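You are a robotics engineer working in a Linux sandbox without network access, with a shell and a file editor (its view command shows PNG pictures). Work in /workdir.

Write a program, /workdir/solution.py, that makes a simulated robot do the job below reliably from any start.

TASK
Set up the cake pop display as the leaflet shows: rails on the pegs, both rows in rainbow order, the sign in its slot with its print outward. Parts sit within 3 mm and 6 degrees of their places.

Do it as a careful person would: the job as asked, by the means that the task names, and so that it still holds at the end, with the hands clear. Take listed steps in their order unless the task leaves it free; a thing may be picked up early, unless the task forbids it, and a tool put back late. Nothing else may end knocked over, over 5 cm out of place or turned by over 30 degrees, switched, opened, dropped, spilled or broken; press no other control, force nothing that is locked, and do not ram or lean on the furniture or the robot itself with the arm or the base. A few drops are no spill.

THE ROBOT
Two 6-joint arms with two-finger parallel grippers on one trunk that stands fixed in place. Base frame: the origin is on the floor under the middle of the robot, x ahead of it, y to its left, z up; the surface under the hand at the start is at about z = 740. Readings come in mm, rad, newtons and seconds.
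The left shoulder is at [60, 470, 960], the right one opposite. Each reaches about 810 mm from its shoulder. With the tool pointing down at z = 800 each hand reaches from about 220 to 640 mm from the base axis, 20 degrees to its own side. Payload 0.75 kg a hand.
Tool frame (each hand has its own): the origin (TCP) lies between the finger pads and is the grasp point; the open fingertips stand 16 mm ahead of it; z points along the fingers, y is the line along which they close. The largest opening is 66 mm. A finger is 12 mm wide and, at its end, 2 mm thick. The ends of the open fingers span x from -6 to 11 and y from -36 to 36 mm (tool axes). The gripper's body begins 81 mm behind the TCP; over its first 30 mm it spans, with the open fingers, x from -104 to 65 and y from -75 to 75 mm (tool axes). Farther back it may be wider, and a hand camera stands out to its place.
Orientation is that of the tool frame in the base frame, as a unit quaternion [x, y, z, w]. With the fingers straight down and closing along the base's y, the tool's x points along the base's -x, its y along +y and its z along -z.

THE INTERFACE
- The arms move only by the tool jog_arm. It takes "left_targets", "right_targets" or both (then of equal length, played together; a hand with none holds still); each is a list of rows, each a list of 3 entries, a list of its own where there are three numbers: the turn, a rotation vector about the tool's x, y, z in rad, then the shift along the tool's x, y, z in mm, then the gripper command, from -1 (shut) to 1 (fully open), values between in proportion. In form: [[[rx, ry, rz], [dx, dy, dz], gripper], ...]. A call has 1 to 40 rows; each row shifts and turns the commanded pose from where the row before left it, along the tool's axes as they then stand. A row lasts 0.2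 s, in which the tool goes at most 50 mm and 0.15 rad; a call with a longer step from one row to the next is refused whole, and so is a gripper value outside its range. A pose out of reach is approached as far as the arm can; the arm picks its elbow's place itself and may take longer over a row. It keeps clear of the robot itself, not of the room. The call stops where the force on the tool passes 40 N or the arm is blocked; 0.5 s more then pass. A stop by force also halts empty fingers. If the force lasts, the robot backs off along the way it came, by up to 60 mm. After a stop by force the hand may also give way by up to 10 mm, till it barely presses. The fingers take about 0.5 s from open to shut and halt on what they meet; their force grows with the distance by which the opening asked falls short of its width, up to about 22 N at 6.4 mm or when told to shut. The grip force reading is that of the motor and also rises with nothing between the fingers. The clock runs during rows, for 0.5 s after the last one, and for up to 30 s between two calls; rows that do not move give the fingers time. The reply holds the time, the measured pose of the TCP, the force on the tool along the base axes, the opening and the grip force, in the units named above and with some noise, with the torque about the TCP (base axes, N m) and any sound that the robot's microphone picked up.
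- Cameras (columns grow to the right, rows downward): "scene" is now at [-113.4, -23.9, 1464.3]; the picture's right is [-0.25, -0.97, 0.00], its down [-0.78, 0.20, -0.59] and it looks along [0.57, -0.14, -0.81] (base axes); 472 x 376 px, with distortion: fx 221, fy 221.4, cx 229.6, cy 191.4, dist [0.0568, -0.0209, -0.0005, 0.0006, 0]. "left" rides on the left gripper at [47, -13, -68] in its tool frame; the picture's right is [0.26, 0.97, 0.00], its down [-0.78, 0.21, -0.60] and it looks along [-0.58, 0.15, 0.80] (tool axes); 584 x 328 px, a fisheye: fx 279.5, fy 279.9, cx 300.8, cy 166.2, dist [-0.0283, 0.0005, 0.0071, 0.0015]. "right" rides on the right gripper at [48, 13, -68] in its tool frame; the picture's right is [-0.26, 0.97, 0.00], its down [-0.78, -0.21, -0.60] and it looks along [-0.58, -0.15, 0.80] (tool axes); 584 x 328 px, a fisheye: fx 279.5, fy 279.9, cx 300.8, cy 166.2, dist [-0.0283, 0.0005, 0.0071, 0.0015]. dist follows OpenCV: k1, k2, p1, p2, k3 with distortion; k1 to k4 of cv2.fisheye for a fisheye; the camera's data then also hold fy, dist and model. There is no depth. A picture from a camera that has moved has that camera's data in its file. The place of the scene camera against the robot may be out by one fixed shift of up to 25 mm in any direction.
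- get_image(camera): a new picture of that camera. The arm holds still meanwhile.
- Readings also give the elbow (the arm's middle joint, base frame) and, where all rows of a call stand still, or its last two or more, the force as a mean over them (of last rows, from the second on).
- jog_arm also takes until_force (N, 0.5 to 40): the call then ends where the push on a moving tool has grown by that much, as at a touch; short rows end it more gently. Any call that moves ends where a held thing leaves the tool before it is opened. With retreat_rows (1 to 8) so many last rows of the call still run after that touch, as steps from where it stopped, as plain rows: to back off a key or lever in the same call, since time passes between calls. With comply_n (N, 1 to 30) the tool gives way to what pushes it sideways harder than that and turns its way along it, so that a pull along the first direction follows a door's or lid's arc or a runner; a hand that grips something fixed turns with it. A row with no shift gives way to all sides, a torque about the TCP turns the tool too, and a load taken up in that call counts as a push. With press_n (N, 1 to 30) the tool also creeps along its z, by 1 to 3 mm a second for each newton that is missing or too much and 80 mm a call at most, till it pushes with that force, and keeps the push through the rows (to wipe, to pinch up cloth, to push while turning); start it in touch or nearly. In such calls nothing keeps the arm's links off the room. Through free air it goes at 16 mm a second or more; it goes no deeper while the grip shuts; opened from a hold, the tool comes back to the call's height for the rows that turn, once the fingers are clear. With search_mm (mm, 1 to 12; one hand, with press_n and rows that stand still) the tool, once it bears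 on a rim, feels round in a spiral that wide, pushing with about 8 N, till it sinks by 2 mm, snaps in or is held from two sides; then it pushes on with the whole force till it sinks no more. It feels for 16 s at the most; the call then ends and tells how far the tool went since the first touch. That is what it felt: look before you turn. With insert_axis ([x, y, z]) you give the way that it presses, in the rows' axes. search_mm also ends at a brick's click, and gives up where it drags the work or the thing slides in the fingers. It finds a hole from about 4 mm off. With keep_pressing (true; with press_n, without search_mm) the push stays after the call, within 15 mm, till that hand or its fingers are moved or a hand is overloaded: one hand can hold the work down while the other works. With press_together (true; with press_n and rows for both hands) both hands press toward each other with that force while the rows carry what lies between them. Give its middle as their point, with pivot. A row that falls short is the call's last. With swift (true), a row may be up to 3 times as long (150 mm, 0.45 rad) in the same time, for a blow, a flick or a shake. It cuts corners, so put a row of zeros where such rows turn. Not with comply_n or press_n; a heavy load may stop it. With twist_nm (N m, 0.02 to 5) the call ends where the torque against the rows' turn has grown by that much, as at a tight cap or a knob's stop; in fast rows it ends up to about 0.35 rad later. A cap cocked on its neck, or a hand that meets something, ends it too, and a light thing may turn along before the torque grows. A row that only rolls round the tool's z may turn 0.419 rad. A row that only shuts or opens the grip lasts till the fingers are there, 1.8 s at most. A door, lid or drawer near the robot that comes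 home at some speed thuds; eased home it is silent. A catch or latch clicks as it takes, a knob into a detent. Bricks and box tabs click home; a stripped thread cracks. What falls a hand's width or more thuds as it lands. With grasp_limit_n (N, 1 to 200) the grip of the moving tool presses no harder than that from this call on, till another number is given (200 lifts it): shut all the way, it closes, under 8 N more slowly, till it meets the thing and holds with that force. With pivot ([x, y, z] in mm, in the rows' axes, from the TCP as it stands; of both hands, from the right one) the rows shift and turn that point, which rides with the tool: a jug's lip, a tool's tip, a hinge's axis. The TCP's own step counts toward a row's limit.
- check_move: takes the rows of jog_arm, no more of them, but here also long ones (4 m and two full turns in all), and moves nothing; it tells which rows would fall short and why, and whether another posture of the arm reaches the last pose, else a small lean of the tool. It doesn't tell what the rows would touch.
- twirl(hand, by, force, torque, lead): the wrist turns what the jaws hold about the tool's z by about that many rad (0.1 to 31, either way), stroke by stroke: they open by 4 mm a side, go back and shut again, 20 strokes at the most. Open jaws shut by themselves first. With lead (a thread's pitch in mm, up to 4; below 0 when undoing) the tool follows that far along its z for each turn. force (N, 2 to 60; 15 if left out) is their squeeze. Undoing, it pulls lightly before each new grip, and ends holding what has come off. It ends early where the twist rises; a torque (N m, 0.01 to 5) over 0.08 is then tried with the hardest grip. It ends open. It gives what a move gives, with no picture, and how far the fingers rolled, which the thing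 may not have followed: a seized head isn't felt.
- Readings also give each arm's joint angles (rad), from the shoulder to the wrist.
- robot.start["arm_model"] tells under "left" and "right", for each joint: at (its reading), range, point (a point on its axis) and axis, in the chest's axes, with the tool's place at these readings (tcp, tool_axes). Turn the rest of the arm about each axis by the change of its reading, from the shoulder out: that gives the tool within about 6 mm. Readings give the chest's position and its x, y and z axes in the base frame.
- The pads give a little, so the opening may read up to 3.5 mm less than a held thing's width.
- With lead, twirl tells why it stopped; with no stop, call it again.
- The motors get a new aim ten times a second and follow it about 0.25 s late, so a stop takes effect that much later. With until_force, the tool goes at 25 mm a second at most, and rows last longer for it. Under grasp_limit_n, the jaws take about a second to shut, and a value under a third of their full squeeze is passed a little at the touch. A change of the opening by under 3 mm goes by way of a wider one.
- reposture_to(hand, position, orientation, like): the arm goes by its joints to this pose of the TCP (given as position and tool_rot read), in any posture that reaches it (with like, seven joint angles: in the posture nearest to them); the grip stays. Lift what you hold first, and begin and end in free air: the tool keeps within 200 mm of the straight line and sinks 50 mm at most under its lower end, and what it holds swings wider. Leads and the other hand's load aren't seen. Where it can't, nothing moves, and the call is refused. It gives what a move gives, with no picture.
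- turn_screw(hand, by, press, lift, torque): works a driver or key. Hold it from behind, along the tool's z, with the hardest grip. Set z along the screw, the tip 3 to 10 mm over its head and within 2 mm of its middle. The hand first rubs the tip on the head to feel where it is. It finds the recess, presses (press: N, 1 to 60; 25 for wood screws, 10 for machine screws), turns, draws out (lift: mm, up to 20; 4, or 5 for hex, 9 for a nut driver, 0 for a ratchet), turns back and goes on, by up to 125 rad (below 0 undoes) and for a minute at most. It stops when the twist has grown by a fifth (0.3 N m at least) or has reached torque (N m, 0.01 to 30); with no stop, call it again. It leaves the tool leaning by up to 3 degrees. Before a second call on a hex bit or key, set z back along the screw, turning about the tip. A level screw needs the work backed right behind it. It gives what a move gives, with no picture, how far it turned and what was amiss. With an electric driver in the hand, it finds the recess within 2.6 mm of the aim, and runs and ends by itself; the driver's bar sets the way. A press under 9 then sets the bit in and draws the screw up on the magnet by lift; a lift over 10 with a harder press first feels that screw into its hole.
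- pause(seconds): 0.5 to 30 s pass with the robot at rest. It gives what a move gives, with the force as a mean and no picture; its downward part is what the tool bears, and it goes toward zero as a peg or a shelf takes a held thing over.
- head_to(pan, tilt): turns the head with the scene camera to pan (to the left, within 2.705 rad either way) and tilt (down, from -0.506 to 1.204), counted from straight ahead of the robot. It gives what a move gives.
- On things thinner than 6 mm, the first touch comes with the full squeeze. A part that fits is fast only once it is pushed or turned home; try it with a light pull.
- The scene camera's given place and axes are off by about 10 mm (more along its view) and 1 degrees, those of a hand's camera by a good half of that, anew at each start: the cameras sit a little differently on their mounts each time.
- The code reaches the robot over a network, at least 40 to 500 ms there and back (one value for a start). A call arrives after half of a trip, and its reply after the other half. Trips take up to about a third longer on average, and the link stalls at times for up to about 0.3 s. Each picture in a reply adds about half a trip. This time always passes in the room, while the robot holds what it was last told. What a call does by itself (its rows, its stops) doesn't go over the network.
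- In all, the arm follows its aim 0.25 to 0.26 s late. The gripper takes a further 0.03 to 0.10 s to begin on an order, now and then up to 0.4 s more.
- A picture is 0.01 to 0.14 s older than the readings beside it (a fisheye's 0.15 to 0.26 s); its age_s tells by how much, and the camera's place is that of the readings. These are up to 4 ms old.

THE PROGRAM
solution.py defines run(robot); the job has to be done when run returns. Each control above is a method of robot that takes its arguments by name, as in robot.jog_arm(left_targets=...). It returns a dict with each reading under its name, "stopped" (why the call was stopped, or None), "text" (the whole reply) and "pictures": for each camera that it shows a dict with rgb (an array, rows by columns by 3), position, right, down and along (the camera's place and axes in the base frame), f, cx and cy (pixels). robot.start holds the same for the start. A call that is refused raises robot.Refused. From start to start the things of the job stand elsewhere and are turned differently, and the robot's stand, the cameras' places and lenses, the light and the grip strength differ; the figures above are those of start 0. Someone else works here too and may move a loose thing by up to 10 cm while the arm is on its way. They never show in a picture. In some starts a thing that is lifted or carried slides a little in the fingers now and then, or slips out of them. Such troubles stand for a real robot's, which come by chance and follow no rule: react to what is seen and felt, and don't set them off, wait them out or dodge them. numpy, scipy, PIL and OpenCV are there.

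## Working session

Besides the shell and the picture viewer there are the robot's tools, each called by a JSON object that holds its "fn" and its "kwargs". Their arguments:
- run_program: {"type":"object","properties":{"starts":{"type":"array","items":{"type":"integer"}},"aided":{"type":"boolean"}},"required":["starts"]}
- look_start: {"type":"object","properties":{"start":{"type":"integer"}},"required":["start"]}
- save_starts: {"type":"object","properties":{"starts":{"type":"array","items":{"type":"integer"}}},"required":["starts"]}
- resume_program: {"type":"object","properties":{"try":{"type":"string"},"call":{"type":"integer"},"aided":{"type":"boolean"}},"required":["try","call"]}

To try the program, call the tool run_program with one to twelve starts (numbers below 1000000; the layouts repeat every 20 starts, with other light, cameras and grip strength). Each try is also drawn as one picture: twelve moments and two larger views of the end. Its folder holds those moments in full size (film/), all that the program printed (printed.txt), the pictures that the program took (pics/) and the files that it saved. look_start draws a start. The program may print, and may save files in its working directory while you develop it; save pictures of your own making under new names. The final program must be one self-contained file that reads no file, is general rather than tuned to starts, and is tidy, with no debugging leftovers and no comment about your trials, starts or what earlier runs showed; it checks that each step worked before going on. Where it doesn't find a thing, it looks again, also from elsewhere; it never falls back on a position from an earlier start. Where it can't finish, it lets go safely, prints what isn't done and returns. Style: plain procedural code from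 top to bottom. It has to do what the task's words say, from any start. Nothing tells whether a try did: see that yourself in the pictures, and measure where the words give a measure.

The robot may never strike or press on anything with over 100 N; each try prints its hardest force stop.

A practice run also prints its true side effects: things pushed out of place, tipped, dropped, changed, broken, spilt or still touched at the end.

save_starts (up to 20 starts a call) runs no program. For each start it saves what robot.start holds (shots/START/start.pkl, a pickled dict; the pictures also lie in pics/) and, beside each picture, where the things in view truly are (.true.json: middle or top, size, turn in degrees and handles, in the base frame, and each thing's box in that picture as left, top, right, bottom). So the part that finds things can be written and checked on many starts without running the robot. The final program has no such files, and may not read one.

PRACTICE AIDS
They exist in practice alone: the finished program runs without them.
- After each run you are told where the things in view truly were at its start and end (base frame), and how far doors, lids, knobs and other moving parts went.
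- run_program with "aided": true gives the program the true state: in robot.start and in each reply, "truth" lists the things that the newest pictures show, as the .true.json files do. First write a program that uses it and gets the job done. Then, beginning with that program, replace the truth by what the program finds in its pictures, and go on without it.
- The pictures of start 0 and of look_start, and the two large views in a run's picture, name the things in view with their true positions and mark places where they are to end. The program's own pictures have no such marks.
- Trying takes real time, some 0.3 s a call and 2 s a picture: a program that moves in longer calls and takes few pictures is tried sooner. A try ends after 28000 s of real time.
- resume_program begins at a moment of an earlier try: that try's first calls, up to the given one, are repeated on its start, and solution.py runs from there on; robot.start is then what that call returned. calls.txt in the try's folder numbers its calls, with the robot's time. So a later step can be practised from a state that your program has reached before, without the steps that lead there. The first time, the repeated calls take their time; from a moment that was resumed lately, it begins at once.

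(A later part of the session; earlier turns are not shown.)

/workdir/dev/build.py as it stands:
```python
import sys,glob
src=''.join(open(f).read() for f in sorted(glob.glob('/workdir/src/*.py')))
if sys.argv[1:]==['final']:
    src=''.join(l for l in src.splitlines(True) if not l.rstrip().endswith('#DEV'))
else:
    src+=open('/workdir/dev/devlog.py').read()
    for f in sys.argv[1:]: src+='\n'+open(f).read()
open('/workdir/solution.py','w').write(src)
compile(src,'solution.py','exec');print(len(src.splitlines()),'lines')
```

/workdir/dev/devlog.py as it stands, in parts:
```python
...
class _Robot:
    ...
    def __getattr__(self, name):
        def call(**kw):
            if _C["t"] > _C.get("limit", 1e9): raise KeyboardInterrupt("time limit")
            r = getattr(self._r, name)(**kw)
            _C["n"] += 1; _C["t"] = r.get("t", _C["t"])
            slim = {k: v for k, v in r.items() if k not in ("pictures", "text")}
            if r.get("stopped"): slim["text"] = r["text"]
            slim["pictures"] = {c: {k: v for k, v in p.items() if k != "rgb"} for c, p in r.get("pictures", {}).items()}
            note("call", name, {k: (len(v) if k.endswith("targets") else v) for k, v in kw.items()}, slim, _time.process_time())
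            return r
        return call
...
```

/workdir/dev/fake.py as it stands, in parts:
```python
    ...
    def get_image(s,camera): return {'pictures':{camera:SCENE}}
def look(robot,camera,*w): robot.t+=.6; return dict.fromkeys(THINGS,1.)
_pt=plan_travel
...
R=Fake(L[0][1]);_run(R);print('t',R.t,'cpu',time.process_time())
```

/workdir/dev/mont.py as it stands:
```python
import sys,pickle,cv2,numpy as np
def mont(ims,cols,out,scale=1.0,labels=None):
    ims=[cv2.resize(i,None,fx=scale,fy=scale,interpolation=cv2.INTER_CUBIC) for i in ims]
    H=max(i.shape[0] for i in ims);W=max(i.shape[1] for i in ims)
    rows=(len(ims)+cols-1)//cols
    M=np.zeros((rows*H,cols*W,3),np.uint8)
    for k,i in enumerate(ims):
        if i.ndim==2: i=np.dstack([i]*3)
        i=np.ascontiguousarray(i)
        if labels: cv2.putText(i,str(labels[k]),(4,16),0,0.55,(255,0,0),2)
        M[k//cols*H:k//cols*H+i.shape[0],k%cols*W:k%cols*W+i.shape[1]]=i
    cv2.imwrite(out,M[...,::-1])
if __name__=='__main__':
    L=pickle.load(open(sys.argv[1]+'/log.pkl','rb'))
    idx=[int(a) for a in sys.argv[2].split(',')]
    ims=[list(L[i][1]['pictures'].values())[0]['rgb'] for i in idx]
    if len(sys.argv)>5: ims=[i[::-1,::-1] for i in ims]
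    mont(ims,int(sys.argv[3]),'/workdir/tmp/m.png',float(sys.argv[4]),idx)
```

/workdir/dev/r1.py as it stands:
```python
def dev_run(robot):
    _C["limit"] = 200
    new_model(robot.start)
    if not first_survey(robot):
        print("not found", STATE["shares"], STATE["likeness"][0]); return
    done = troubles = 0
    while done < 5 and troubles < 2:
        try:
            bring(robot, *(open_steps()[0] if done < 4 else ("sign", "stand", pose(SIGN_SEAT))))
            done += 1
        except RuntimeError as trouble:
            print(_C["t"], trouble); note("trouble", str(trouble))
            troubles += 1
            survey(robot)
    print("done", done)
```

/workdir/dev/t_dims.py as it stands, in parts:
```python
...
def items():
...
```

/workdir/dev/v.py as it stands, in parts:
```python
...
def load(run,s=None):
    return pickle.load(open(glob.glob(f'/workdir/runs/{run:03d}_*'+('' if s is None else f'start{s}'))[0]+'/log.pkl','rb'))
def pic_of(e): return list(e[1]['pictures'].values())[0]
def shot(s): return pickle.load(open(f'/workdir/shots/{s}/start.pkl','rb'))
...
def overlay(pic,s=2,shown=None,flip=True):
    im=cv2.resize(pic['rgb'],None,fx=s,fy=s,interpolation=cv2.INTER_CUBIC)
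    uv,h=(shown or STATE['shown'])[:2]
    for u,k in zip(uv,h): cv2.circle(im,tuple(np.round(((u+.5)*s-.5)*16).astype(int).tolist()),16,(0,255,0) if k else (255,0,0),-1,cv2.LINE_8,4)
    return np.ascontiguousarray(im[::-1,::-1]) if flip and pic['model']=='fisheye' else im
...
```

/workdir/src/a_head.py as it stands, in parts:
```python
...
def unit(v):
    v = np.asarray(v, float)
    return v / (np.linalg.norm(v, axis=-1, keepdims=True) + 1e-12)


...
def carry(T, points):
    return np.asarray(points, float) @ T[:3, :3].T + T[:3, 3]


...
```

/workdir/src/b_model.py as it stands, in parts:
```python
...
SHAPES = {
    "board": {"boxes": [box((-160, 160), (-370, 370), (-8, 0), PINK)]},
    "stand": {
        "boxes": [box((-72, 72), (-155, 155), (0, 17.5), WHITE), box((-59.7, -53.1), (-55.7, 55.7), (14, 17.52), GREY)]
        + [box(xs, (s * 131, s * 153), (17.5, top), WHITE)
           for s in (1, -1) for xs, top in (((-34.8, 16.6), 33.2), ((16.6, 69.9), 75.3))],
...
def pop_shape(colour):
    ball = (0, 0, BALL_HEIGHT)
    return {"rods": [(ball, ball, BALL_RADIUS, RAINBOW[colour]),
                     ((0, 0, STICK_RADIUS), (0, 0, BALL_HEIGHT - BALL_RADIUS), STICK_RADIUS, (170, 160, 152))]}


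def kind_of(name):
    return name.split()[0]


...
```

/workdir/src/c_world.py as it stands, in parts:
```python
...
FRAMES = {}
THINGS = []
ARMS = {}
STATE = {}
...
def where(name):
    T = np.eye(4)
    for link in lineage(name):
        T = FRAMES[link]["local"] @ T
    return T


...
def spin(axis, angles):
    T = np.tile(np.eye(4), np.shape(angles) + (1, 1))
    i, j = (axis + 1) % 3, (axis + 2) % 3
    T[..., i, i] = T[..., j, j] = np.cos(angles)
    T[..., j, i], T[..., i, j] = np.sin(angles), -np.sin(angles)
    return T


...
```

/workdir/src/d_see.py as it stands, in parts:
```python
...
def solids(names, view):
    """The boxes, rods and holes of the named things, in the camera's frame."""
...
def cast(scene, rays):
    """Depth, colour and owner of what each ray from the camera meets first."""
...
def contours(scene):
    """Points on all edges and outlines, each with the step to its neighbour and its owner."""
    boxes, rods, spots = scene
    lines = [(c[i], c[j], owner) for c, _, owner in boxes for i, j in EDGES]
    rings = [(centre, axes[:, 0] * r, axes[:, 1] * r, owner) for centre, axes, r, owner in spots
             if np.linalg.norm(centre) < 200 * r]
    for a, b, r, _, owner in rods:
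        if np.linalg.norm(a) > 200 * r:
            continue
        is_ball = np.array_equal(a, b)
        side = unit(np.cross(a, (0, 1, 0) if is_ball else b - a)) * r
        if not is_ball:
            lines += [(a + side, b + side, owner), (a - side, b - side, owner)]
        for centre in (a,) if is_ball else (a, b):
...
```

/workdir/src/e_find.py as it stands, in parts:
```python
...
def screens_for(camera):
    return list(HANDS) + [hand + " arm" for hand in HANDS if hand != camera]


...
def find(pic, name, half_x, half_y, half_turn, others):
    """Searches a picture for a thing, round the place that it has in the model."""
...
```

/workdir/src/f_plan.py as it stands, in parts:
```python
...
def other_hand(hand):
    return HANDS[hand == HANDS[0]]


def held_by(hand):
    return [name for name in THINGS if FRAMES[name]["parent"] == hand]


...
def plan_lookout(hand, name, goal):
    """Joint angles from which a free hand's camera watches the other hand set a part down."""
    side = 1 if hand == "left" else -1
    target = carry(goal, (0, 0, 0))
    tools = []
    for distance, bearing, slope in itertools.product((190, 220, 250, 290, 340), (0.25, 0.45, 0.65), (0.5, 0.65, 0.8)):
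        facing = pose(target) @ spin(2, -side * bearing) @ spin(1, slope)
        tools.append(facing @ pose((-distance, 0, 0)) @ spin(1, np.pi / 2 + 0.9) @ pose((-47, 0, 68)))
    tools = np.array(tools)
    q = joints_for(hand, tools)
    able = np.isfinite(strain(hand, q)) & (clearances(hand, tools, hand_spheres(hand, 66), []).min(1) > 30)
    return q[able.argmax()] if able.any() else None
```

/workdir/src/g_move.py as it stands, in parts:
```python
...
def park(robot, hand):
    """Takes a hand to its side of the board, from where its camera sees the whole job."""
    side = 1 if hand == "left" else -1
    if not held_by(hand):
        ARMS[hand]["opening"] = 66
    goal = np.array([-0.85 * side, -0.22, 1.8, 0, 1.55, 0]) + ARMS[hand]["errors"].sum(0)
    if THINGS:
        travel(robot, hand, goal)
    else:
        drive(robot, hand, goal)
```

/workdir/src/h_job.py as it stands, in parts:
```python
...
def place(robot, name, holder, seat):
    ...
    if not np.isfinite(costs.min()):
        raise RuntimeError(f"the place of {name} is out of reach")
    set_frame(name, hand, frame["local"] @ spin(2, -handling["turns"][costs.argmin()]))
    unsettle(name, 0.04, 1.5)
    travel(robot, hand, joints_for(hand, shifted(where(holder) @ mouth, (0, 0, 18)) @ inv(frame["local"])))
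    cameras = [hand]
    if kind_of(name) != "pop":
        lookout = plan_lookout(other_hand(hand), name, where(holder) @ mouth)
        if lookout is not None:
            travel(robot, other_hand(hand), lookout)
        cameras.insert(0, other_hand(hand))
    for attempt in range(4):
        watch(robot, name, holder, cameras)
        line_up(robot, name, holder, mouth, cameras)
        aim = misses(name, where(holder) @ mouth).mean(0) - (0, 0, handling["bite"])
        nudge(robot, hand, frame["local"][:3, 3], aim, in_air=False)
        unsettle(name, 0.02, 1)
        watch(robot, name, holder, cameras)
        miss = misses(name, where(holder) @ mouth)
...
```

```bash
cd /workdir/dev; cat > lg.py <<'E'
exec(open('/workdir/dev/v.py').read())
def note(*a): pass
def snapshot(*a): pass
def rd(run,s): return glob.glob(f'/workdir/runs/{run:03d}_*start{s}')[0]
_cache={}
def log(run,s):
    if (run,s) not in _cache:
        _cache.clear(); _cache[run,s]=pickle.load(open(rd(run,s)+'/log.pkl','rb'))
    return _cache[run,s]
def getpic(run,s,n):
    e=[e for e in log(run,s) if e[0]==n and e[2]=='call'][0]
    c,p=list(e[5]['pictures'].items())[0]
    return dict(p,camera=c,rgb=np.ascontiguousarray(cv2.imread(f'{rd(run,s)}/pics/{n+1:03d}_{c}.png')[...,::-1]))
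def setstate(e):
    for store in (FRAMES, THINGS, ARMS, STATE): store.clear()
    e=copy.deepcopy(e)
    FRAMES.update(e[5]);THINGS.extend(e[6]);ARMS.update(e[7]);STATE.update(e[8]);STATE['cov']=STATE['cov'].astype(float)
    for n in THINGS: FRAMES[n]['shape']=pop_shape(n.split()[1]) if kind_of(n)=='pop' else SHAPES[kind_of(n)]
    return e[3],e[4]
def state(run,s,n): return setstate([e for e in log(run,s) if e[0]==n and e[2]=='state'][0])
def looks(run,s): return [e[0] for e in log(run,s) if e[2]=='state' and e[3]]
def show(run,s,kinds=None,lo=0,hi=9999,skip=('state','call','start','drive')):
    for e in log(run,s):
        if lo<=e[0]<=hi and (e[2] in kinds if kinds else e[2] not in skip):
            print(e[0],e[1],*[str(x).replace('np.float64','').replace('np.int64','').replace('\n','') for x in (e[2:5] if e[2]=='look' else e[2:])])
class Still:
    def __init__(s,p): s.p=p
    def get_image(s,camera): return {'pictures':{camera:s.p}}
def relook(run,s,n,sc=1.2):
    c,w=state(run,s,n);p=getpic(run,s,n)
    try: sh=look(Still(p),c,*w)
    except RuntimeError as e: print(n,e)
    return overlay(p,sc)
def view(items,cols=2,sc=1.2):
    mont([relook(*i,sc) for i in items],cols,'/workdir/tmp/m.png',1,[str(i) for i in items])
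E
python -c "
exec(open('lg.py').read())
for s in (1,10): show(6,s)
view([(6,1,n) for n in looks(6,1)[1:7]])
"
```

```text
5 7.0 look left {}
6 7.0 look right {}
6 7.0 bring rail 2 stand [-11.6   0.   33.2] ('right', (3), (0), (1.3735528324038702), (0.026216395284016546))
8 12.3 look right {'rail 2': (0.82)}
11 15.4 look right {'rail 2': (0.83)}
11 15.4 grip miss [-0.7  0.9  0.1]
12 17.0 gap 27.7
16 24.3 missing left {'rail 2': (0.19), 'stand': (0.66)}
16 24.3 look left {'rail 2': (0.15), 'stand': (0.66)}
16 24.3 trouble rail 2 not seen where expected
19 31.7 survey [] {'stand': (0.86), 'rail 1': (0.91), 'block 1': (0.95), 'block 2': (0.92), 'rest': (0.88)}
20 31.7 look left {}
21 31.7 look right {}
24 39.4 missing left {'rail 2': (0.3), 'stand': (0.67)}
24 39.4 look left {'rail 2': (0.24), 'stand': (0.69)}
24 39.4 trouble rail 2 not seen where expected
27 46.7 survey [] {'stand': (0.82), 'rail 1': (0.91), 'block 1': (0.95), 'block 2': (0.92), 'rest': (0.88)}
28 46.7 look left {}
29 46.7 look right {}
5 7.2 look left {}
6 7.2 look right {}
6 7.2 bring rail 1 stand [-11.6   0.   33.2] ('right', (2), (0), (1.3124160561628964), (0.13385931390730846))
8 13.1 look right {'rail 1': (0.81)}
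11 16.5 look right {'rail 1': (0.76)}
11 16.5 grip miss [ 0.6 -0.1 -0.5]
12 18.1 gap 27.5
16 25.7 missing left {'rail 1': (0.35), 'stand': (0.53)}
16 25.7 look left {'rail 1': (0.3), 'stand': (0.57)}
16 25.7 trouble rail 1 not seen where expected
19 33.4 survey [] {'stand': (0.83), 'rail 2': (0.89), 'block 1': (0.93), 'block 2': (0.86), 'rest': (0.89)}
20 33.4 look left {}
21 33.4 look right {}
24 41.4 missing left {'rail 1': (0.41), 'stand': (0.53)}
24 41.4 look left {'rail 1': (0.29), 'stand': (0.55)}
24 41.4 trouble rail 1, stand not seen where expected
27 49.1 survey [] {'stand': (0.8), 'rail 2': (0.89), 'block 1': (0.93), 'block 2': (0.86), 'rest': (0.89)}
28 49.1 look left {}
29 49.1 look right {}[ WARN:0@0.789] global loadsave.cpp:275 findDecoder imread_('/workdir/runs/006_start1/pics/009_right.png'): can't open/read file: check file path/integrity
Traceback (most recent call last):
  File "<string>", line 4, in <module>
    view([(6,1,n) for n in looks(6,1)[1:7]])
    ~~~~^^^^^^^^^^^^^^^^^^^^^^^^^^^^^^^^^^^^
  File "<string>", line 35, in view
  File "<string>", line 30, in relook
  File "<string>", line 13, in getpic
TypeError: 'NoneType' object is not subscriptable
```

View /workdir/tmp/m.png

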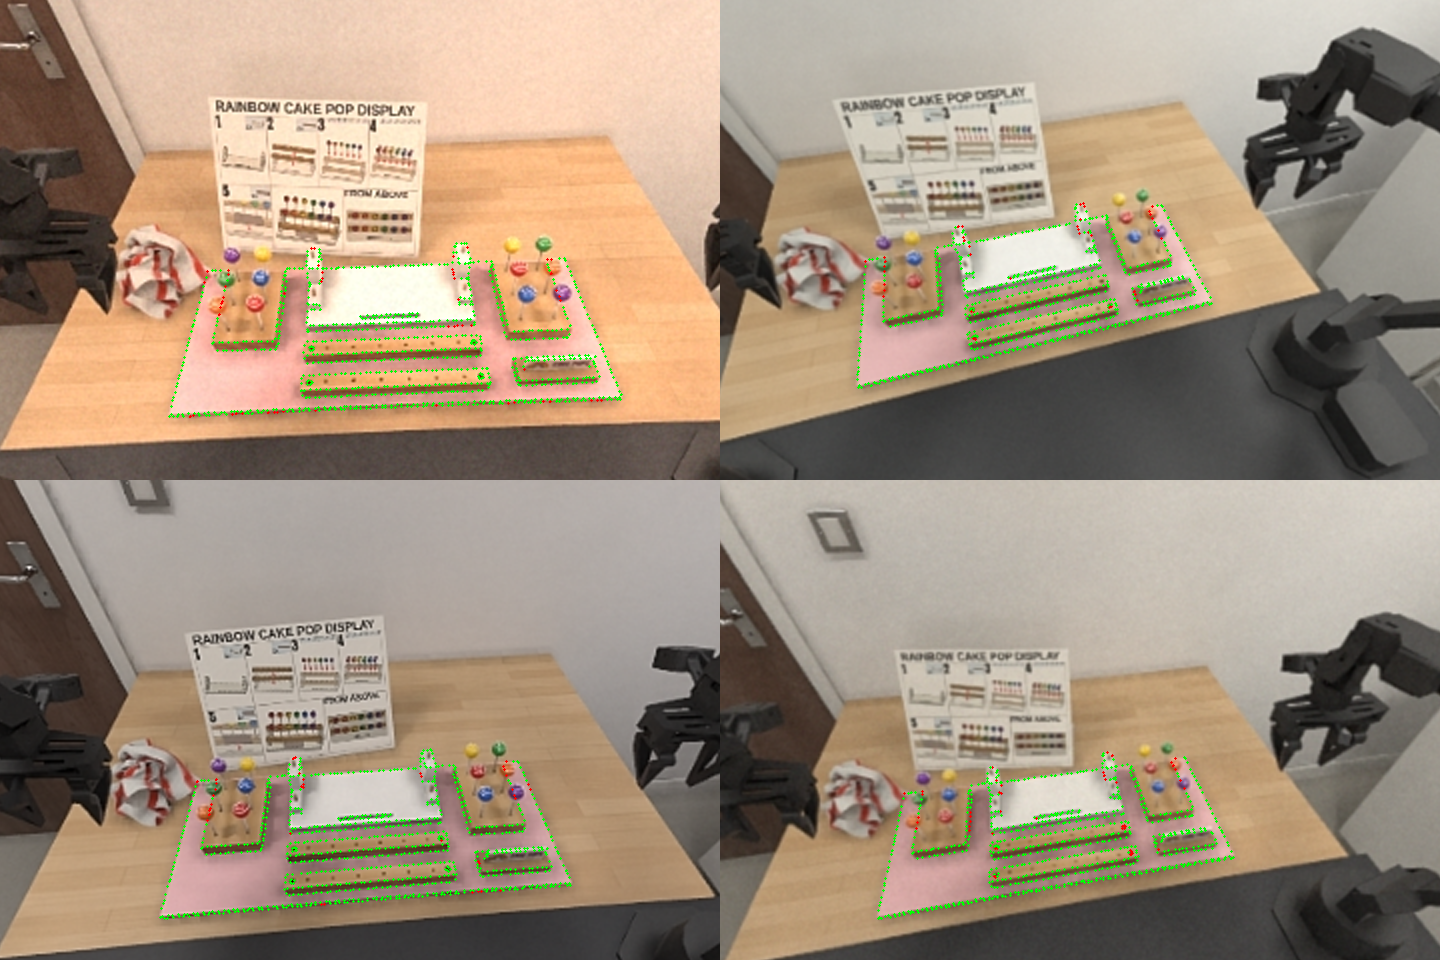

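```bash
cd /workdir/dev; ls ../runs/006_start1/pics/*.png | xargs -n1 basename | tr '\n' ' '; python - <<'E'
s=open('lg.py').read()
s=s.replace("""    return dict(p,camera=c,rgb=np.ascontiguousarray(cv2.imread(f'{rd(run,s)}/pics/{n+1:03d}_{c}.png')[...,::-1]))""",
"""    k=len([x for x in log(run,s) if x[0]<=n and x[2]=='call' and c in x[5]['pictures']])
    f=sorted(glob.glob(f'{rd(run,s)}/pics/*_{c}.png'),key=lambda f:int(os.path.basename(f).split('_')[0]))[k]
    return dict(p,camera=c,rgb=np.ascontiguousarray(cv2.imread(f)[...,::-1]))""")
open('lg.py','w').write(s)
E
python -c "
exec(open('lg.py').read())
view([(6,1,n) for n in looks(6,1)[1:7]])
"
```

```text
000_left.png 000_right.png 000_scene.png 005_scene.png 006_left.png 007_right.png 010_right.png 013_right.png 020_left.png 024_scene.png 025_left.png 026_right.png 030_left.png 034_scene.png 035_left.png 036_right.png 16 rail 2 not seen where expected
```

View /workdir/tmp/m.png

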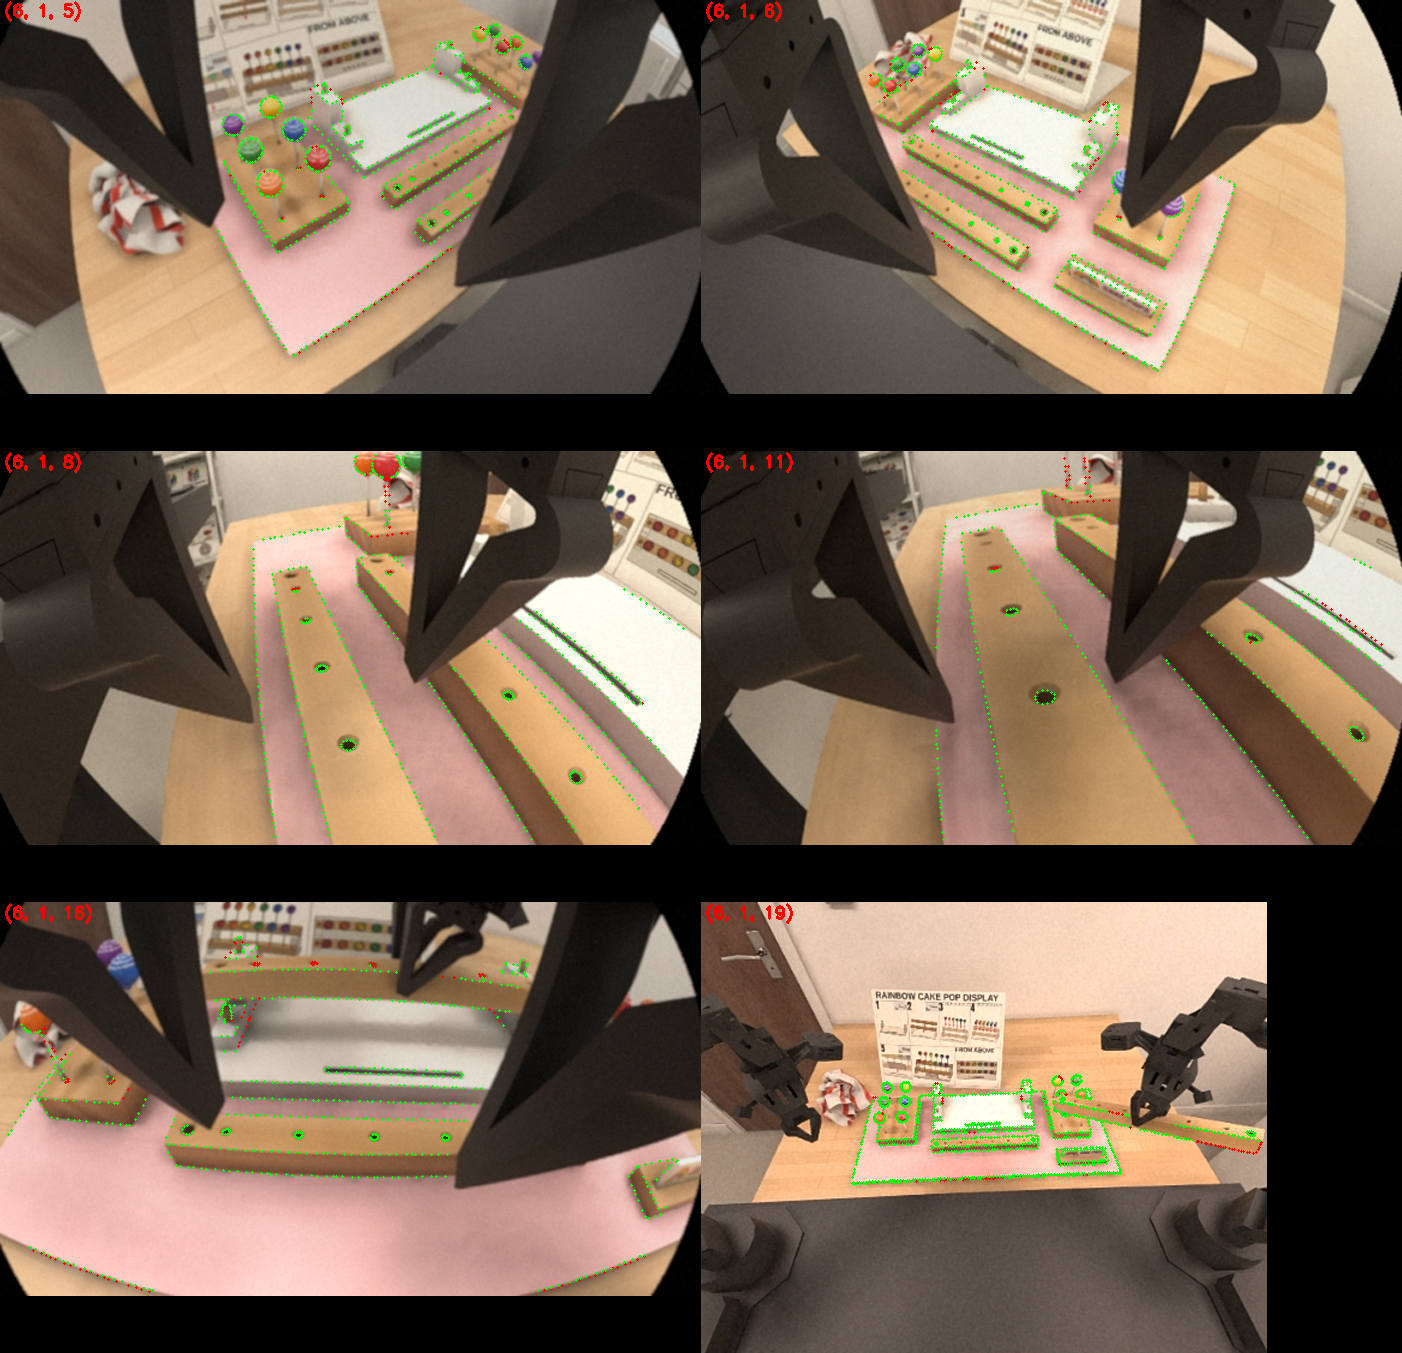

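```bash
cd /workdir; python - <<'E'
def sub(f,a,b):
    s=open(f).read(); assert a in s,a; open(f,'w').write(s.replace(a,b))
sub('src/f_plan.py','spin(1, np.pi / 2 + 0.9)','spin(1, np.pi / 2 + 0.3)')
sub('src/f_plan.py','(190, 220, 250, 290, 340), (0.25, 0.45, 0.65), (0.5, 0.65, 0.8)','(200, 230, 260, 300, 350), (0.2, 0.4, 0.6), (0.65, 0.8, 0.5)')
sub('src/g_move.py','[-0.85 * side, -0.22, 1.8, 0, 1.55, 0]','[-0.85 * side, -0.35, 1.9, 0, 1.25, 0]')
sub('src/d_see.py','if np.linalg.norm(centre) < 200 * r]','if np.linalg.norm(centre) < 200 * r and unit(centre) @ axes[:, 2] < -0.38]')
sub('dev/devlog.py','_time.process_time())\n            return','_time.process_time(), _time.time())\n            return')
sub('dev/fake.py','def look(robot,camera,*w): robot.t+=.6; return','''VIEWS=[]
def render(camera):
    p=R.start['pictures'][camera];v,u=np.mgrid[0:328:2,0:584:2];x=(u-p['cx'])/p['f'];y=(v-p['cy'])/p['f'];a=np.hypot(x,y)+1e-9
    rays=np.stack([x/a*np.sin(a),y/a*np.sin(a),np.cos(a)],-1).reshape(-1,3)
    return cast(solids(THINGS+screens_for(camera),where(camera+' lens')),rays)[1].reshape(164,292,3).astype(np.uint8)[::-1,::-1]*(a<1.04)[::-1,::-1,None]
def look(robot,camera,*w):
    key=(camera,tuple(held_by('left')+held_by('right')))
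    if '-r' in sys.argv and key not in [k for k,_ in VIEWS]: VIEWS.append((key,render(camera)))
    robot.t+=.6; return''')
open('dev/fake.py','a').write("if VIEWS: mont([v for _,v in VIEWS],5,'../tmp/m.png')\n")
E
cd dev; python fake.py 0 0 0 0 -r | tail -3
```

```text
402 bring pop yellow 1 rail 2 [ 0.  23.   5.5] ('left', np.int64(4), np.int64(34), np.float64(0.005698137085968761), np.float64(0.12616911572526887)) 7.5
429 bring sign stand [-56.4   0.    5.5] ('right', np.int64(2), np.int64(0), np.float64(0.12427688518858837), np.float64(10.968071255604038)) 8.0
t 468.200000000001 cpu 8.457680575
```

View /workdir/tmp/m.png

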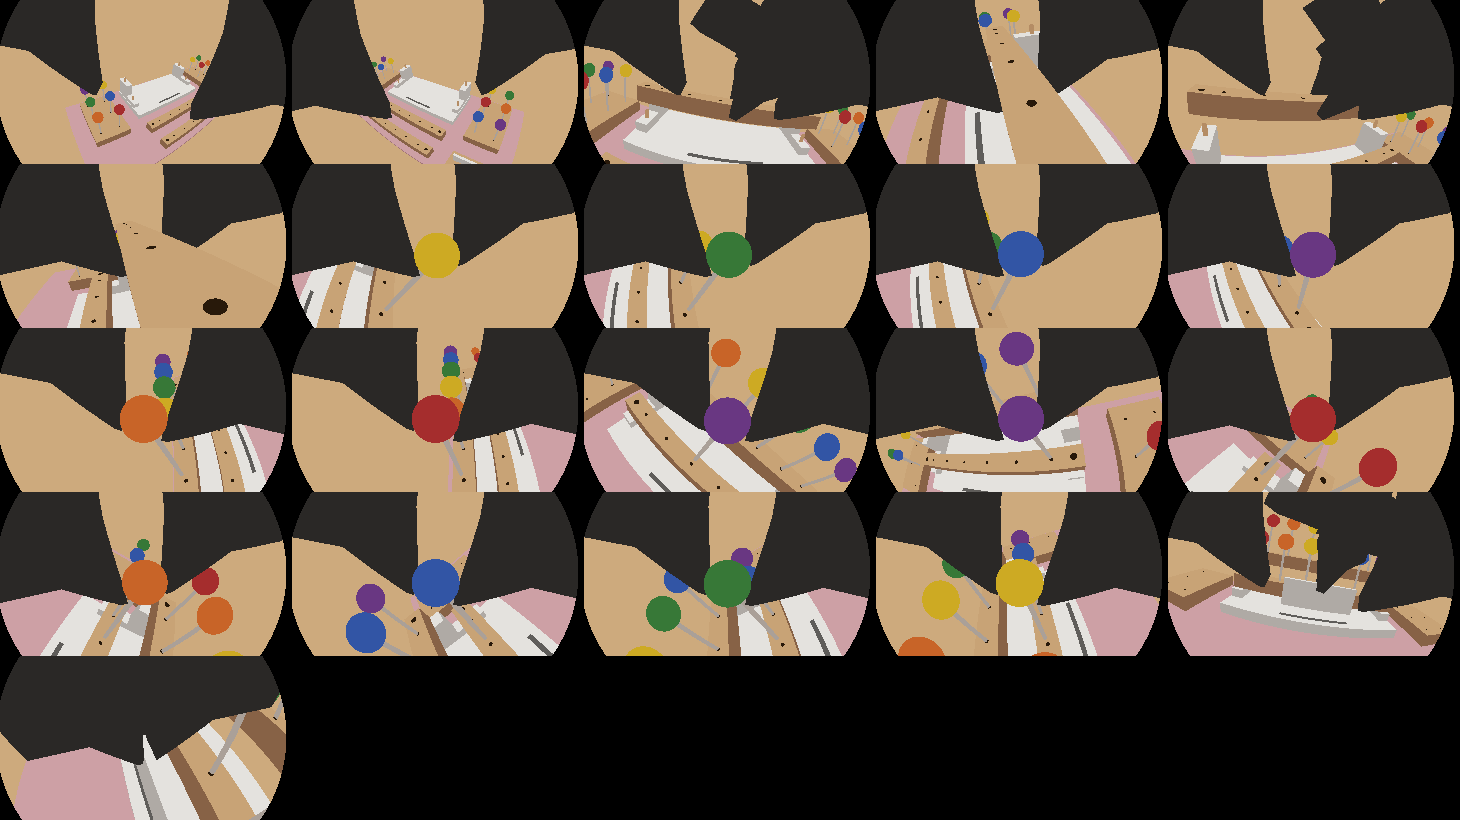

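```bash
cd /workdir; cat > dev/ed.py <<'E'
def sub(f,a,b):
    f='/workdir/'+f; s=open(f).read(); assert s.count(a)==1,(s.count(a),a); open(f,'w').write(s.replace(a,b))
def func(f,name,new):
    f='/workdir/'+f; s=open(f).read(); a=s.index('def '+name+'('); b=s.find('\n\n\n',a)
    open(f,'w').write(s[:a]+new.strip('\n')+(s[b:] if b>0 else '\n'))
E
python - <<'E'
exec(open('/workdir/dev/ed.py').read())
sub('src/f_plan.py','(200, 230, 260, 300, 350), (0.2, 0.4, 0.6), (0.65, 0.8, 0.5)','(230, 260, 300, 350), (0.2, 0.4, 0.6), (0.75, 0.62)')
sub('src/f_plan.py','target = carry(goal, (0, 0, 0))','target = carry(goal, (0, 0, 10))')
sub('src/h_job.py','''        if lookout is not None:
''','''        if lookout is not None:
            ARMS[other_hand(hand)]["opening"] = 16
''')
E
cd dev; python fake.py 0 0 0 0 -r | tail -1; python -c "
import cv2,numpy as np
m=cv2.imread('../tmp/m.png');cv2.imwrite('../tmp/m.png',np.hstack([m[:164,584:876],m[:164,1168:],m[492:656,1168:]]))"; python build.py r1.py
```

```text
t 466.80000000000103 cpu 8.047820273
1278 lines
```

View /workdir/tmp/m.png

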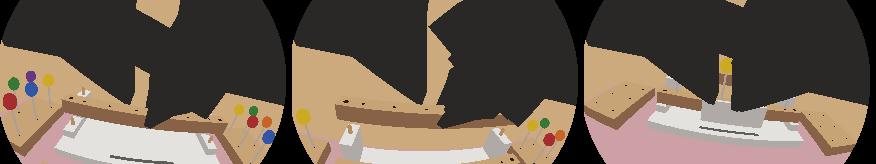

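{"fn": "run_program", "kwargs": {"starts": [1,2,3,5,7,10], "aided": true}}

```text
start 1: the program ran to its end; ended at 18 s after 15 calls; force stops 0; side effects: none; picture: runs/007_start1/film.png
truly, at the start (base frame, mm): stepped display stand middle [489.0, -30.0, 794.0], turned -90.0 degrees; wooden rail middle [363.0, -30.0, 761.0], turned -90.0 degrees; wooden rail middle [295.0, -30.0, 761.0], turned -90.0 degrees; red cake pop middle [408.0, 201.0, 806.0], turned -90.0 degrees; orange cake pop middle [408.0, 263.0, 806.0], turned -90.0 degrees; yellow cake pop middle [528.0, 202.0, 806.0], turned -90.0 degrees; green cake pop middle [468.0, 261.0, 806.0], turned -90.0 degrees; blue cake pop middle [468.0, 201.0, 806.0], turned -90.0 degrees; purple cake pop middle [528.0, 261.0, 806.0], turned -90.0 degrees; red cake pop middle [468.0, -261.0, 805.0], turned -90.0 degrees; orange cake pop middle [468.0, -321.0, 805.0], turned -90.0 degrees; yellow cake pop middle [528.0, -261.0, 805.0], turned -90.0 degrees; green cake pop middle [528.0, -320.0, 805.0], turned -90.0 degrees; blue cake pop middle [408.0, -261.0, 805.0], turned -90.0 degrees; purple cake pop middle [408.0, -321.0, 805.0], turned -90.0 degrees; name sign middle [311.0, -302.0, 774.0], turned -90.0 degrees
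truly, at the end (base frame, mm): stepped display stand middle [489.0, -30.0, 794.0], turned -90.0 degrees; wooden rail middle [363.0, -30.0, 761.0], turned -90.0 degrees; wooden rail middle [328.0, 59.0, 761.0], turned -90.0 degrees; red cake pop middle [408.0, 201.0, 806.0], turned -90.0 degrees; orange cake pop middle [408.0, 263.0, 806.0], turned -90.0 degrees; yellow cake pop middle [528.0, 202.0, 806.0], turned -90.0 degrees; green cake pop middle [468.0, 260.0, 806.0], turned -90.0 degrees; blue cake pop middle [468.0, 200.0, 806.0], turned -90.0 degrees; purple cake pop middle [528.0, 261.0, 806.0], turned -90.0 degrees; red cake pop middle [468.0, -260.0, 805.0], turned -90.0 degrees; orange cake pop middle [468.0, -320.0, 805.0], turned -90.0 degrees; yellow cake pop middle [528.0, -261.0, 805.0], turned -90.0 degrees; green cake pop middle [528.0, -320.0, 805.0], turned -90.0 degrees; blue cake pop middle [408.0, -260.0, 805.0], turned -90.0 degrees; purple cake pop middle [408.0, -320.0, 805.0], turned -90.0 degrees; name sign middle [311.0, -302.0, 774.0], turned -90.0 degrees
12.1 rail 2 not seen where expected
16.0 no hand can bring rail 2 to its place
done 0
t 16.0 calls 15 cpu 4

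start 2: the program ran to its end; ended at 203 s after 182 calls; force stops 0; side effects: pops sign is still touched; picture: runs/007_start2/film.png
truly, at the start (base frame, mm): stepped display stand middle [495.0, -39.0, 794.0], turned -90.0 degrees; wooden rail middle [369.0, -40.0, 761.0], turned -90.0 degrees; wooden rail middle [301.0, -40.0, 761.0], turned -90.0 degrees; red cake pop middle [412.0, 194.0, 806.0], turned -90.0 degrees; orange cake pop middle [412.0, 254.0, 806.0], turned -90.0 degrees; yellow cake pop middle [532.0, 195.0, 806.0], turned -90.0 degrees; green cake pop middle [471.0, 253.0, 806.0], turned -90.0 degrees; blue cake pop middle [472.0, 195.0, 806.0], turned -90.0 degrees; purple cake pop middle [531.0, 253.0, 806.0], turned -90.0 degrees; red cake pop middle [475.0, -269.0, 805.0], turned -90.0 degrees; orange cake pop middle [476.0, -329.0, 805.0], turned -90.0 degrees; yellow cake pop middle [535.0, -269.0, 805.0], turned -90.0 degrees; green cake pop middle [536.0, -329.0, 805.0], turned -90.0 degrees; blue cake pop middle [415.0, -270.0, 805.0], turned -90.0 degrees; purple cake pop middle [416.0, -330.0, 805.0], turned -90.0 degrees; name sign middle [319.0, -312.0, 774.0], turned -90.0 degrees
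truly, at the end (base frame, mm): stepped display stand middle [495.0, -38.0, 794.0], turned -89.0 degrees; wooden rail middle [540.0, -39.0, 837.0], turned -90.0 degrees; wooden rail middle [483.0, -38.0, 795.0], turned -89.0 degrees; yellow cake pop middle [532.0, 196.0, 806.0], turned -90.0 degrees; green cake pop middle [472.0, 251.0, 806.0], turned -88.0 degrees; blue cake pop middle [472.0, 196.0, 806.0], turned -90.0 degrees; purple cake pop middle [532.0, 251.0, 806.0], turned -88.0 degrees; red cake pop middle [476.0, -268.0, 805.0], turned -90.0 degrees; orange cake pop middle [477.0, -329.0, 805.0], turned -89.0 degrees; yellow cake pop middle [542.0, -14.0, 881.0], turned 4.0 degrees; green cake pop middle [540.0, -60.0, 881.0], turned 1.0 degrees; blue cake pop middle [416.0, -269.0, 805.0], turned -90.0 degrees; purple cake pop middle [417.0, -329.0, 805.0], turned -89.0 degrees; name sign middle [443.0, -41.0, 802.0], turned -90.0 degrees; pink backdrop board middle [427.0, -39.0, 744.0], turned -90.0 degrees; cake pop block middle [470.0, 223.0, 763.0], turned -90.0 degrees
   ~~~~~^^^^^^^^^^^^^^^^^^^^^^^^^^^^^^
  File "solution.py", line 1077, in watch
    look(robot, camera, *([name, holder] if camera == cameras[0] else []))
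    ~~~~^^^^^^^^^^^^^^^^^^^^^^^^^^^^^^^^^^^^^^^^^^^^^^^^^^^^^^^^^^^^^^^^^^
  File "solution.py", line 970, in look
    pic = picture(robot, camera)
  File "solution.py", line 945, in picture
    pic = dict(robot.get_image(camera=camera)["pictures"][camera], camera=camera)
               ~~~~~~~~~~~~~~~^^^^^^^^^^^^^^^
  File "solution.py", line 1243, in call
    if _C["t"] > _C.get("limit", 1e9): raise KeyboardInterrupt("time limit")
                                       ^^^^^^^^^^^^^^^^^^^^^^^^^^^^^^^^^^^^^
KeyboardInterrupt: time limit

t 202.9 calls 182 cpu 15

start 3: the program ran to its end; ended at 201 s after 225 calls; force stops 0; side effects: none; picture: runs/007_start3/film.png
truly, at the start (base frame, mm): stepped display stand middle [493.0, -53.0, 794.0], turned -87.0 degrees; wooden rail middle [367.0, -59.0, 760.0], turned -87.0 degrees; wooden rail middle [299.0, -62.0, 760.0], turned -87.0 degrees; red cake pop middle [398.0, 177.0, 805.0], turned -87.0 degrees; orange cake pop middle [395.0, 236.0, 805.0], turned -87.0 degrees; yellow cake pop middle [518.0, 182.0, 805.0], turned -87.0 degrees; green cake pop middle [455.0, 239.0, 805.0], turned -87.0 degrees; blue cake pop middle [458.0, 179.0, 805.0], turned -87.0 degrees; purple cake pop middle [515.0, 242.0, 805.0], turned -87.0 degrees; red cake pop middle [479.0, -284.0, 805.0], turned -87.0 degrees; orange cake pop middle [482.0, -344.0, 805.0], turned -87.0 degrees; yellow cake pop middle [539.0, -281.0, 805.0], turned -87.0 degrees; green cake pop middle [542.0, -341.0, 805.0], turned -87.0 degrees; blue cake pop middle [419.0, -287.0, 805.0], turned -87.0 degrees; purple cake pop middle [422.0, -347.0, 805.0], turned -87.0 degrees; name sign middle [328.0, -333.0, 774.0], turned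 -87.0 degrees
truly, at the end (base frame, mm): stepped display stand middle [482.0, -62.0, 794.0], turned -87.0 degrees; wooden rail middle [527.0, -60.0, 836.0], turned -87.0 degrees; wooden rail middle [470.0, -62.0, 794.0], turned -87.0 degrees; red cake pop middle [398.0, 177.0, 805.0], turned -87.0 degrees; orange cake pop middle [395.0, 236.0, 805.0], turned -87.0 degrees; yellow cake pop middle [518.0, 182.0, 805.0], turned -87.0 degrees; green cake pop middle [455.0, 239.0, 805.0], turned -87.0 degrees; blue cake pop middle [458.0, 179.0, 805.0], turned -87.0 degrees; purple cake pop middle [515.0, 242.0, 805.0], turned -87.0 degrees; red cake pop middle [479.0, -284.0, 805.0], turned -87.0 degrees; orange cake pop middle [482.0, -344.0, 805.0], turned -87.0 degrees; yellow cake pop middle [525.0, -39.0, 880.0], turned -150.0 degrees; green cake pop middle [529.0, -81.0, 880.0], turned 4.0 degrees; blue cake pop middle [419.0, -287.0, 805.0], turned -87.0 degrees; purple cake pop middle [422.0, -347.0, 805.0], turned -87.0 degrees; name sign middle [328.0, -333.0, 774.0], turned -87.0 degrees
96.8 stand not seen where expected
^^^^^^^^^^^^^^^^^^^^^^^^^^^^^^^^^
  File "solution.py", line 1207, in bring
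    pick(robot, name, *plan)
    ~~~~^^^^^^^^^^^^^^^^^^^^
  File "solution.py", line 1036, in pick
    look(robot, hand, name)
    ~~~~^^^^^^^^^^^^^^^^^^^
  File "solution.py", line 970, in look
    pic = picture(robot, camera)
  File "solution.py", line 945, in picture
    pic = dict(robot.get_image(camera=camera)["pictures"][camera], camera=camera)
               ~~~~~~~~~~~~~~~^^^^^^^^^^^^^^^
  File "solution.py", line 1243, in call
    if _C["t"] > _C.get("limit", 1e9): raise KeyboardInterrupt("time limit")
                                       ^^^^^^^^^^^^^^^^^^^^^^^^^^^^^^^^^^^^^
KeyboardInterrupt: time limit

t 201.2 calls 225 cpu 17

start 5: the program ran to its end; ended at 170 s after 141 calls; force stops 0; side effects: pops sign is still touched; picture: runs/007_start5/film.png
truly, at the start (base frame, mm): stepped display stand middle [489.0, -30.0, 794.0], turned -90.0 degrees; wooden rail middle [363.0, -30.0, 761.0], turned -90.0 degrees; wooden rail middle [295.0, -30.0, 761.0], turned -90.0 degrees; red cake pop middle [408.0, 201.0, 806.0], turned -90.0 degrees; orange cake pop middle [408.0, 263.0, 806.0], turned -90.0 degrees; yellow cake pop middle [528.0, 202.0, 806.0], turned -90.0 degrees; green cake pop middle [468.0, 260.0, 806.0], turned -90.0 degrees; blue cake pop middle [468.0, 200.0, 806.0], turned -90.0 degrees; purple cake pop middle [528.0, 260.0, 806.0], turned -90.0 degrees; red cake pop middle [468.0, -261.0, 805.0], turned -90.0 degrees; orange cake pop middle [468.0, -321.0, 805.0], turned -90.0 degrees; yellow cake pop middle [528.0, -261.0, 805.0], turned -90.0 degrees; green cake pop middle [528.0, -321.0, 805.0], turned -90.0 degrees; blue cake pop middle [408.0, -261.0, 805.0], turned -90.0 degrees; purple cake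 pop middle [408.0, -321.0, 805.0], turned -90.0 degrees; name sign middle [311.0, -302.0, 774.0], turned -90.0 degrees
truly, at the end (base frame, mm): stepped display stand middle [489.0, -30.0, 794.0], turned -90.0 degrees; wooden rail middle [535.0, -30.0, 837.0], turned -90.0 degrees; wooden rail middle [477.0, -29.0, 795.0], turned -90.0 degrees; red cake pop middle [408.0, 199.0, 806.0], turned -90.0 degrees; orange cake pop middle [408.0, 264.0, 806.0], turned -89.0 degrees; yellow cake pop middle [528.0, 201.0, 806.0], turned -90.0 degrees; green cake pop middle [468.0, 259.0, 806.0], turned -90.0 degrees; blue cake pop middle [468.0, 199.0, 806.0], turned -90.0 degrees; purple cake pop middle [528.0, 259.0, 806.0], turned -90.0 degrees; red cake pop middle [468.0, -259.0, 805.0], turned -90.0 degrees; orange cake pop middle [469.0, -319.0, 805.0], turned -90.0 degrees; yellow cake pop middle [533.0, -6.0, 881.0], turned 3.0 degrees; green cake pop middle [536.0, -51.0, 881.0], turned 2.0 degrees; blue cake pop middle [408.0, -259.0, 805.0], turned -90.0 degrees; purple cake pop middle [409.0, -319.0, 805.0], turned -91.0 degrees; name sign middle [241.0, -268.0, 1046.0], turned -131.0 degrees
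147.4 sign not seen where expected
161.7 sign not seen where expected
done 4
t 168.9 calls 141 cpu 13

start 7: the program ran to its end; ended at 17 s after 15 calls; force stops 0; side effects: none; picture: runs/007_start7/film.png
truly, at the start (base frame, mm): stepped display stand middle [489.0, -30.0, 794.0], turned -90.0 degrees; wooden rail middle [363.0, -30.0, 761.0], turned -90.0 degrees; wooden rail middle [295.0, -30.0, 761.0], turned -90.0 degrees; red cake pop middle [408.0, 201.0, 806.0], turned -90.0 degrees; orange cake pop middle [408.0, 263.0, 806.0], turned -90.0 degrees; yellow cake pop middle [528.0, 202.0, 806.0], turned -90.0 degrees; green cake pop middle [468.0, 261.0, 806.0], turned -90.0 degrees; blue cake pop middle [468.0, 201.0, 806.0], turned -90.0 degrees; purple cake pop middle [528.0, 261.0, 806.0], turned -90.0 degrees; red cake pop middle [468.0, -261.0, 805.0], turned -90.0 degrees; orange cake pop middle [468.0, -321.0, 805.0], turned -90.0 degrees; yellow cake pop middle [528.0, -261.0, 805.0], turned -90.0 degrees; green cake pop middle [528.0, -320.0, 805.0], turned -90.0 degrees; blue cake pop middle [408.0, -261.0, 805.0], turned -90.0 degrees; purple cake pop middle [408.0, -321.0, 805.0], turned -90.0 degrees; name sign middle [311.0, -302.0, 774.0], turned -90.0 degrees
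truly, at the end (base frame, mm): stepped display stand middle [489.0, -30.0, 794.0], turned -90.0 degrees; wooden rail middle [363.0, -30.0, 761.0], turned -90.0 degrees; wooden rail middle [321.0, 27.0, 761.0], turned -90.0 degrees; red cake pop middle [408.0, 201.0, 806.0], turned -90.0 degrees; orange cake pop middle [408.0, 263.0, 806.0], turned -90.0 degrees; yellow cake pop middle [528.0, 202.0, 806.0], turned -90.0 degrees; green cake pop middle [468.0, 260.0, 806.0], turned -90.0 degrees; blue cake pop middle [468.0, 200.0, 806.0], turned -90.0 degrees; purple cake pop middle [528.0, 261.0, 806.0], turned -90.0 degrees; red cake pop middle [468.0, -260.0, 805.0], turned -90.0 degrees; orange cake pop middle [468.0, -320.0, 805.0], turned -90.0 degrees; yellow cake pop middle [528.0, -261.0, 805.0], turned -90.0 degrees; green cake pop middle [528.0, -320.0, 805.0], turned -90.0 degrees; blue cake pop middle [408.0, -260.0, 805.0], turned -90.0 degrees; purple cake pop middle [408.0, -320.0, 805.0], turned -90.0 degrees; name sign middle [311.0, -302.0, 774.0], turned -90.0 degrees
11.7 rail 2 not seen where expected
15.3 no hand can bring rail 2 to its place
done 0
t 15.3 calls 15 cpu 4

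start 10: the program ran to its end; ended at 196 s after 152 calls; force stops 0; side effects: pops sign is still touched; picture: runs/007_start10/film.png
truly, at the start (base frame, mm): stepped display stand middle [489.0, -30.0, 794.0], turned -90.0 degrees; wooden rail middle [363.0, -30.0, 761.0], turned -90.0 degrees; wooden rail middle [295.0, -30.0, 761.0], turned -90.0 degrees; red cake pop middle [408.0, 201.0, 806.0], turned -90.0 degrees; orange cake pop middle [408.0, 263.0, 806.0], turned -90.0 degrees; yellow cake pop middle [528.0, 202.0, 806.0], turned -90.0 degrees; green cake pop middle [468.0, 260.0, 806.0], turned -90.0 degrees; blue cake pop middle [468.0, 200.0, 806.0], turned -90.0 degrees; purple cake pop middle [528.0, 260.0, 806.0], turned -90.0 degrees; red cake pop middle [468.0, -261.0, 805.0], turned -90.0 degrees; orange cake pop middle [468.0, -321.0, 805.0], turned -90.0 degrees; yellow cake pop middle [528.0, -261.0, 805.0], turned -90.0 degrees; green cake pop middle [528.0, -321.0, 805.0], turned -90.0 degrees; blue cake pop middle [408.0, -261.0, 805.0], turned -90.0 degrees; purple cake pop middle [408.0, -321.0, 805.0], turned -90.0 degrees; name sign middle [311.0, -302.0, 774.0], turned -90.0 degrees
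truly, at the end (base frame, mm): stepped display stand middle [489.0, -30.0, 795.0], turned -90.0 degrees; wooden rail middle [535.0, -30.0, 837.0], turned -90.0 degrees; wooden rail middle [477.0, -30.0, 795.0], turned -90.0 degrees; red cake pop middle [409.0, 199.0, 806.0], turned -89.0 degrees; orange cake pop middle [409.0, 264.0, 806.0], turned -90.0 degrees; yellow cake pop middle [529.0, 200.0, 806.0], turned -90.0 degrees; green cake pop middle [469.0, 259.0, 806.0], turned -90.0 degrees; blue cake pop middle [469.0, 199.0, 806.0], turned -90.0 degrees; purple cake pop middle [529.0, 259.0, 806.0], turned -90.0 degrees; red cake pop middle [469.0, -259.0, 805.0], turned -91.0 degrees; orange cake pop middle [469.0, -319.0, 805.0], turned -91.0 degrees; yellow cake pop middle [533.0, -5.0, 881.0], turned -1.0 degrees; green cake pop middle [533.0, -52.0, 881.0], turned 10.0 degrees; blue cake pop middle [409.0, -259.0, 805.0], turned -91.0 degrees; purple cake pop middle [409.0, -319.0, 805.0], turned -91.0 degrees; name sign middle [238.0, -277.0, 1034.0], turned -128.0 degrees
33.0 stand not seen where expected
187.9 sign not seen where expected
done 4
t 195.2 calls 152 cpu 14
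```

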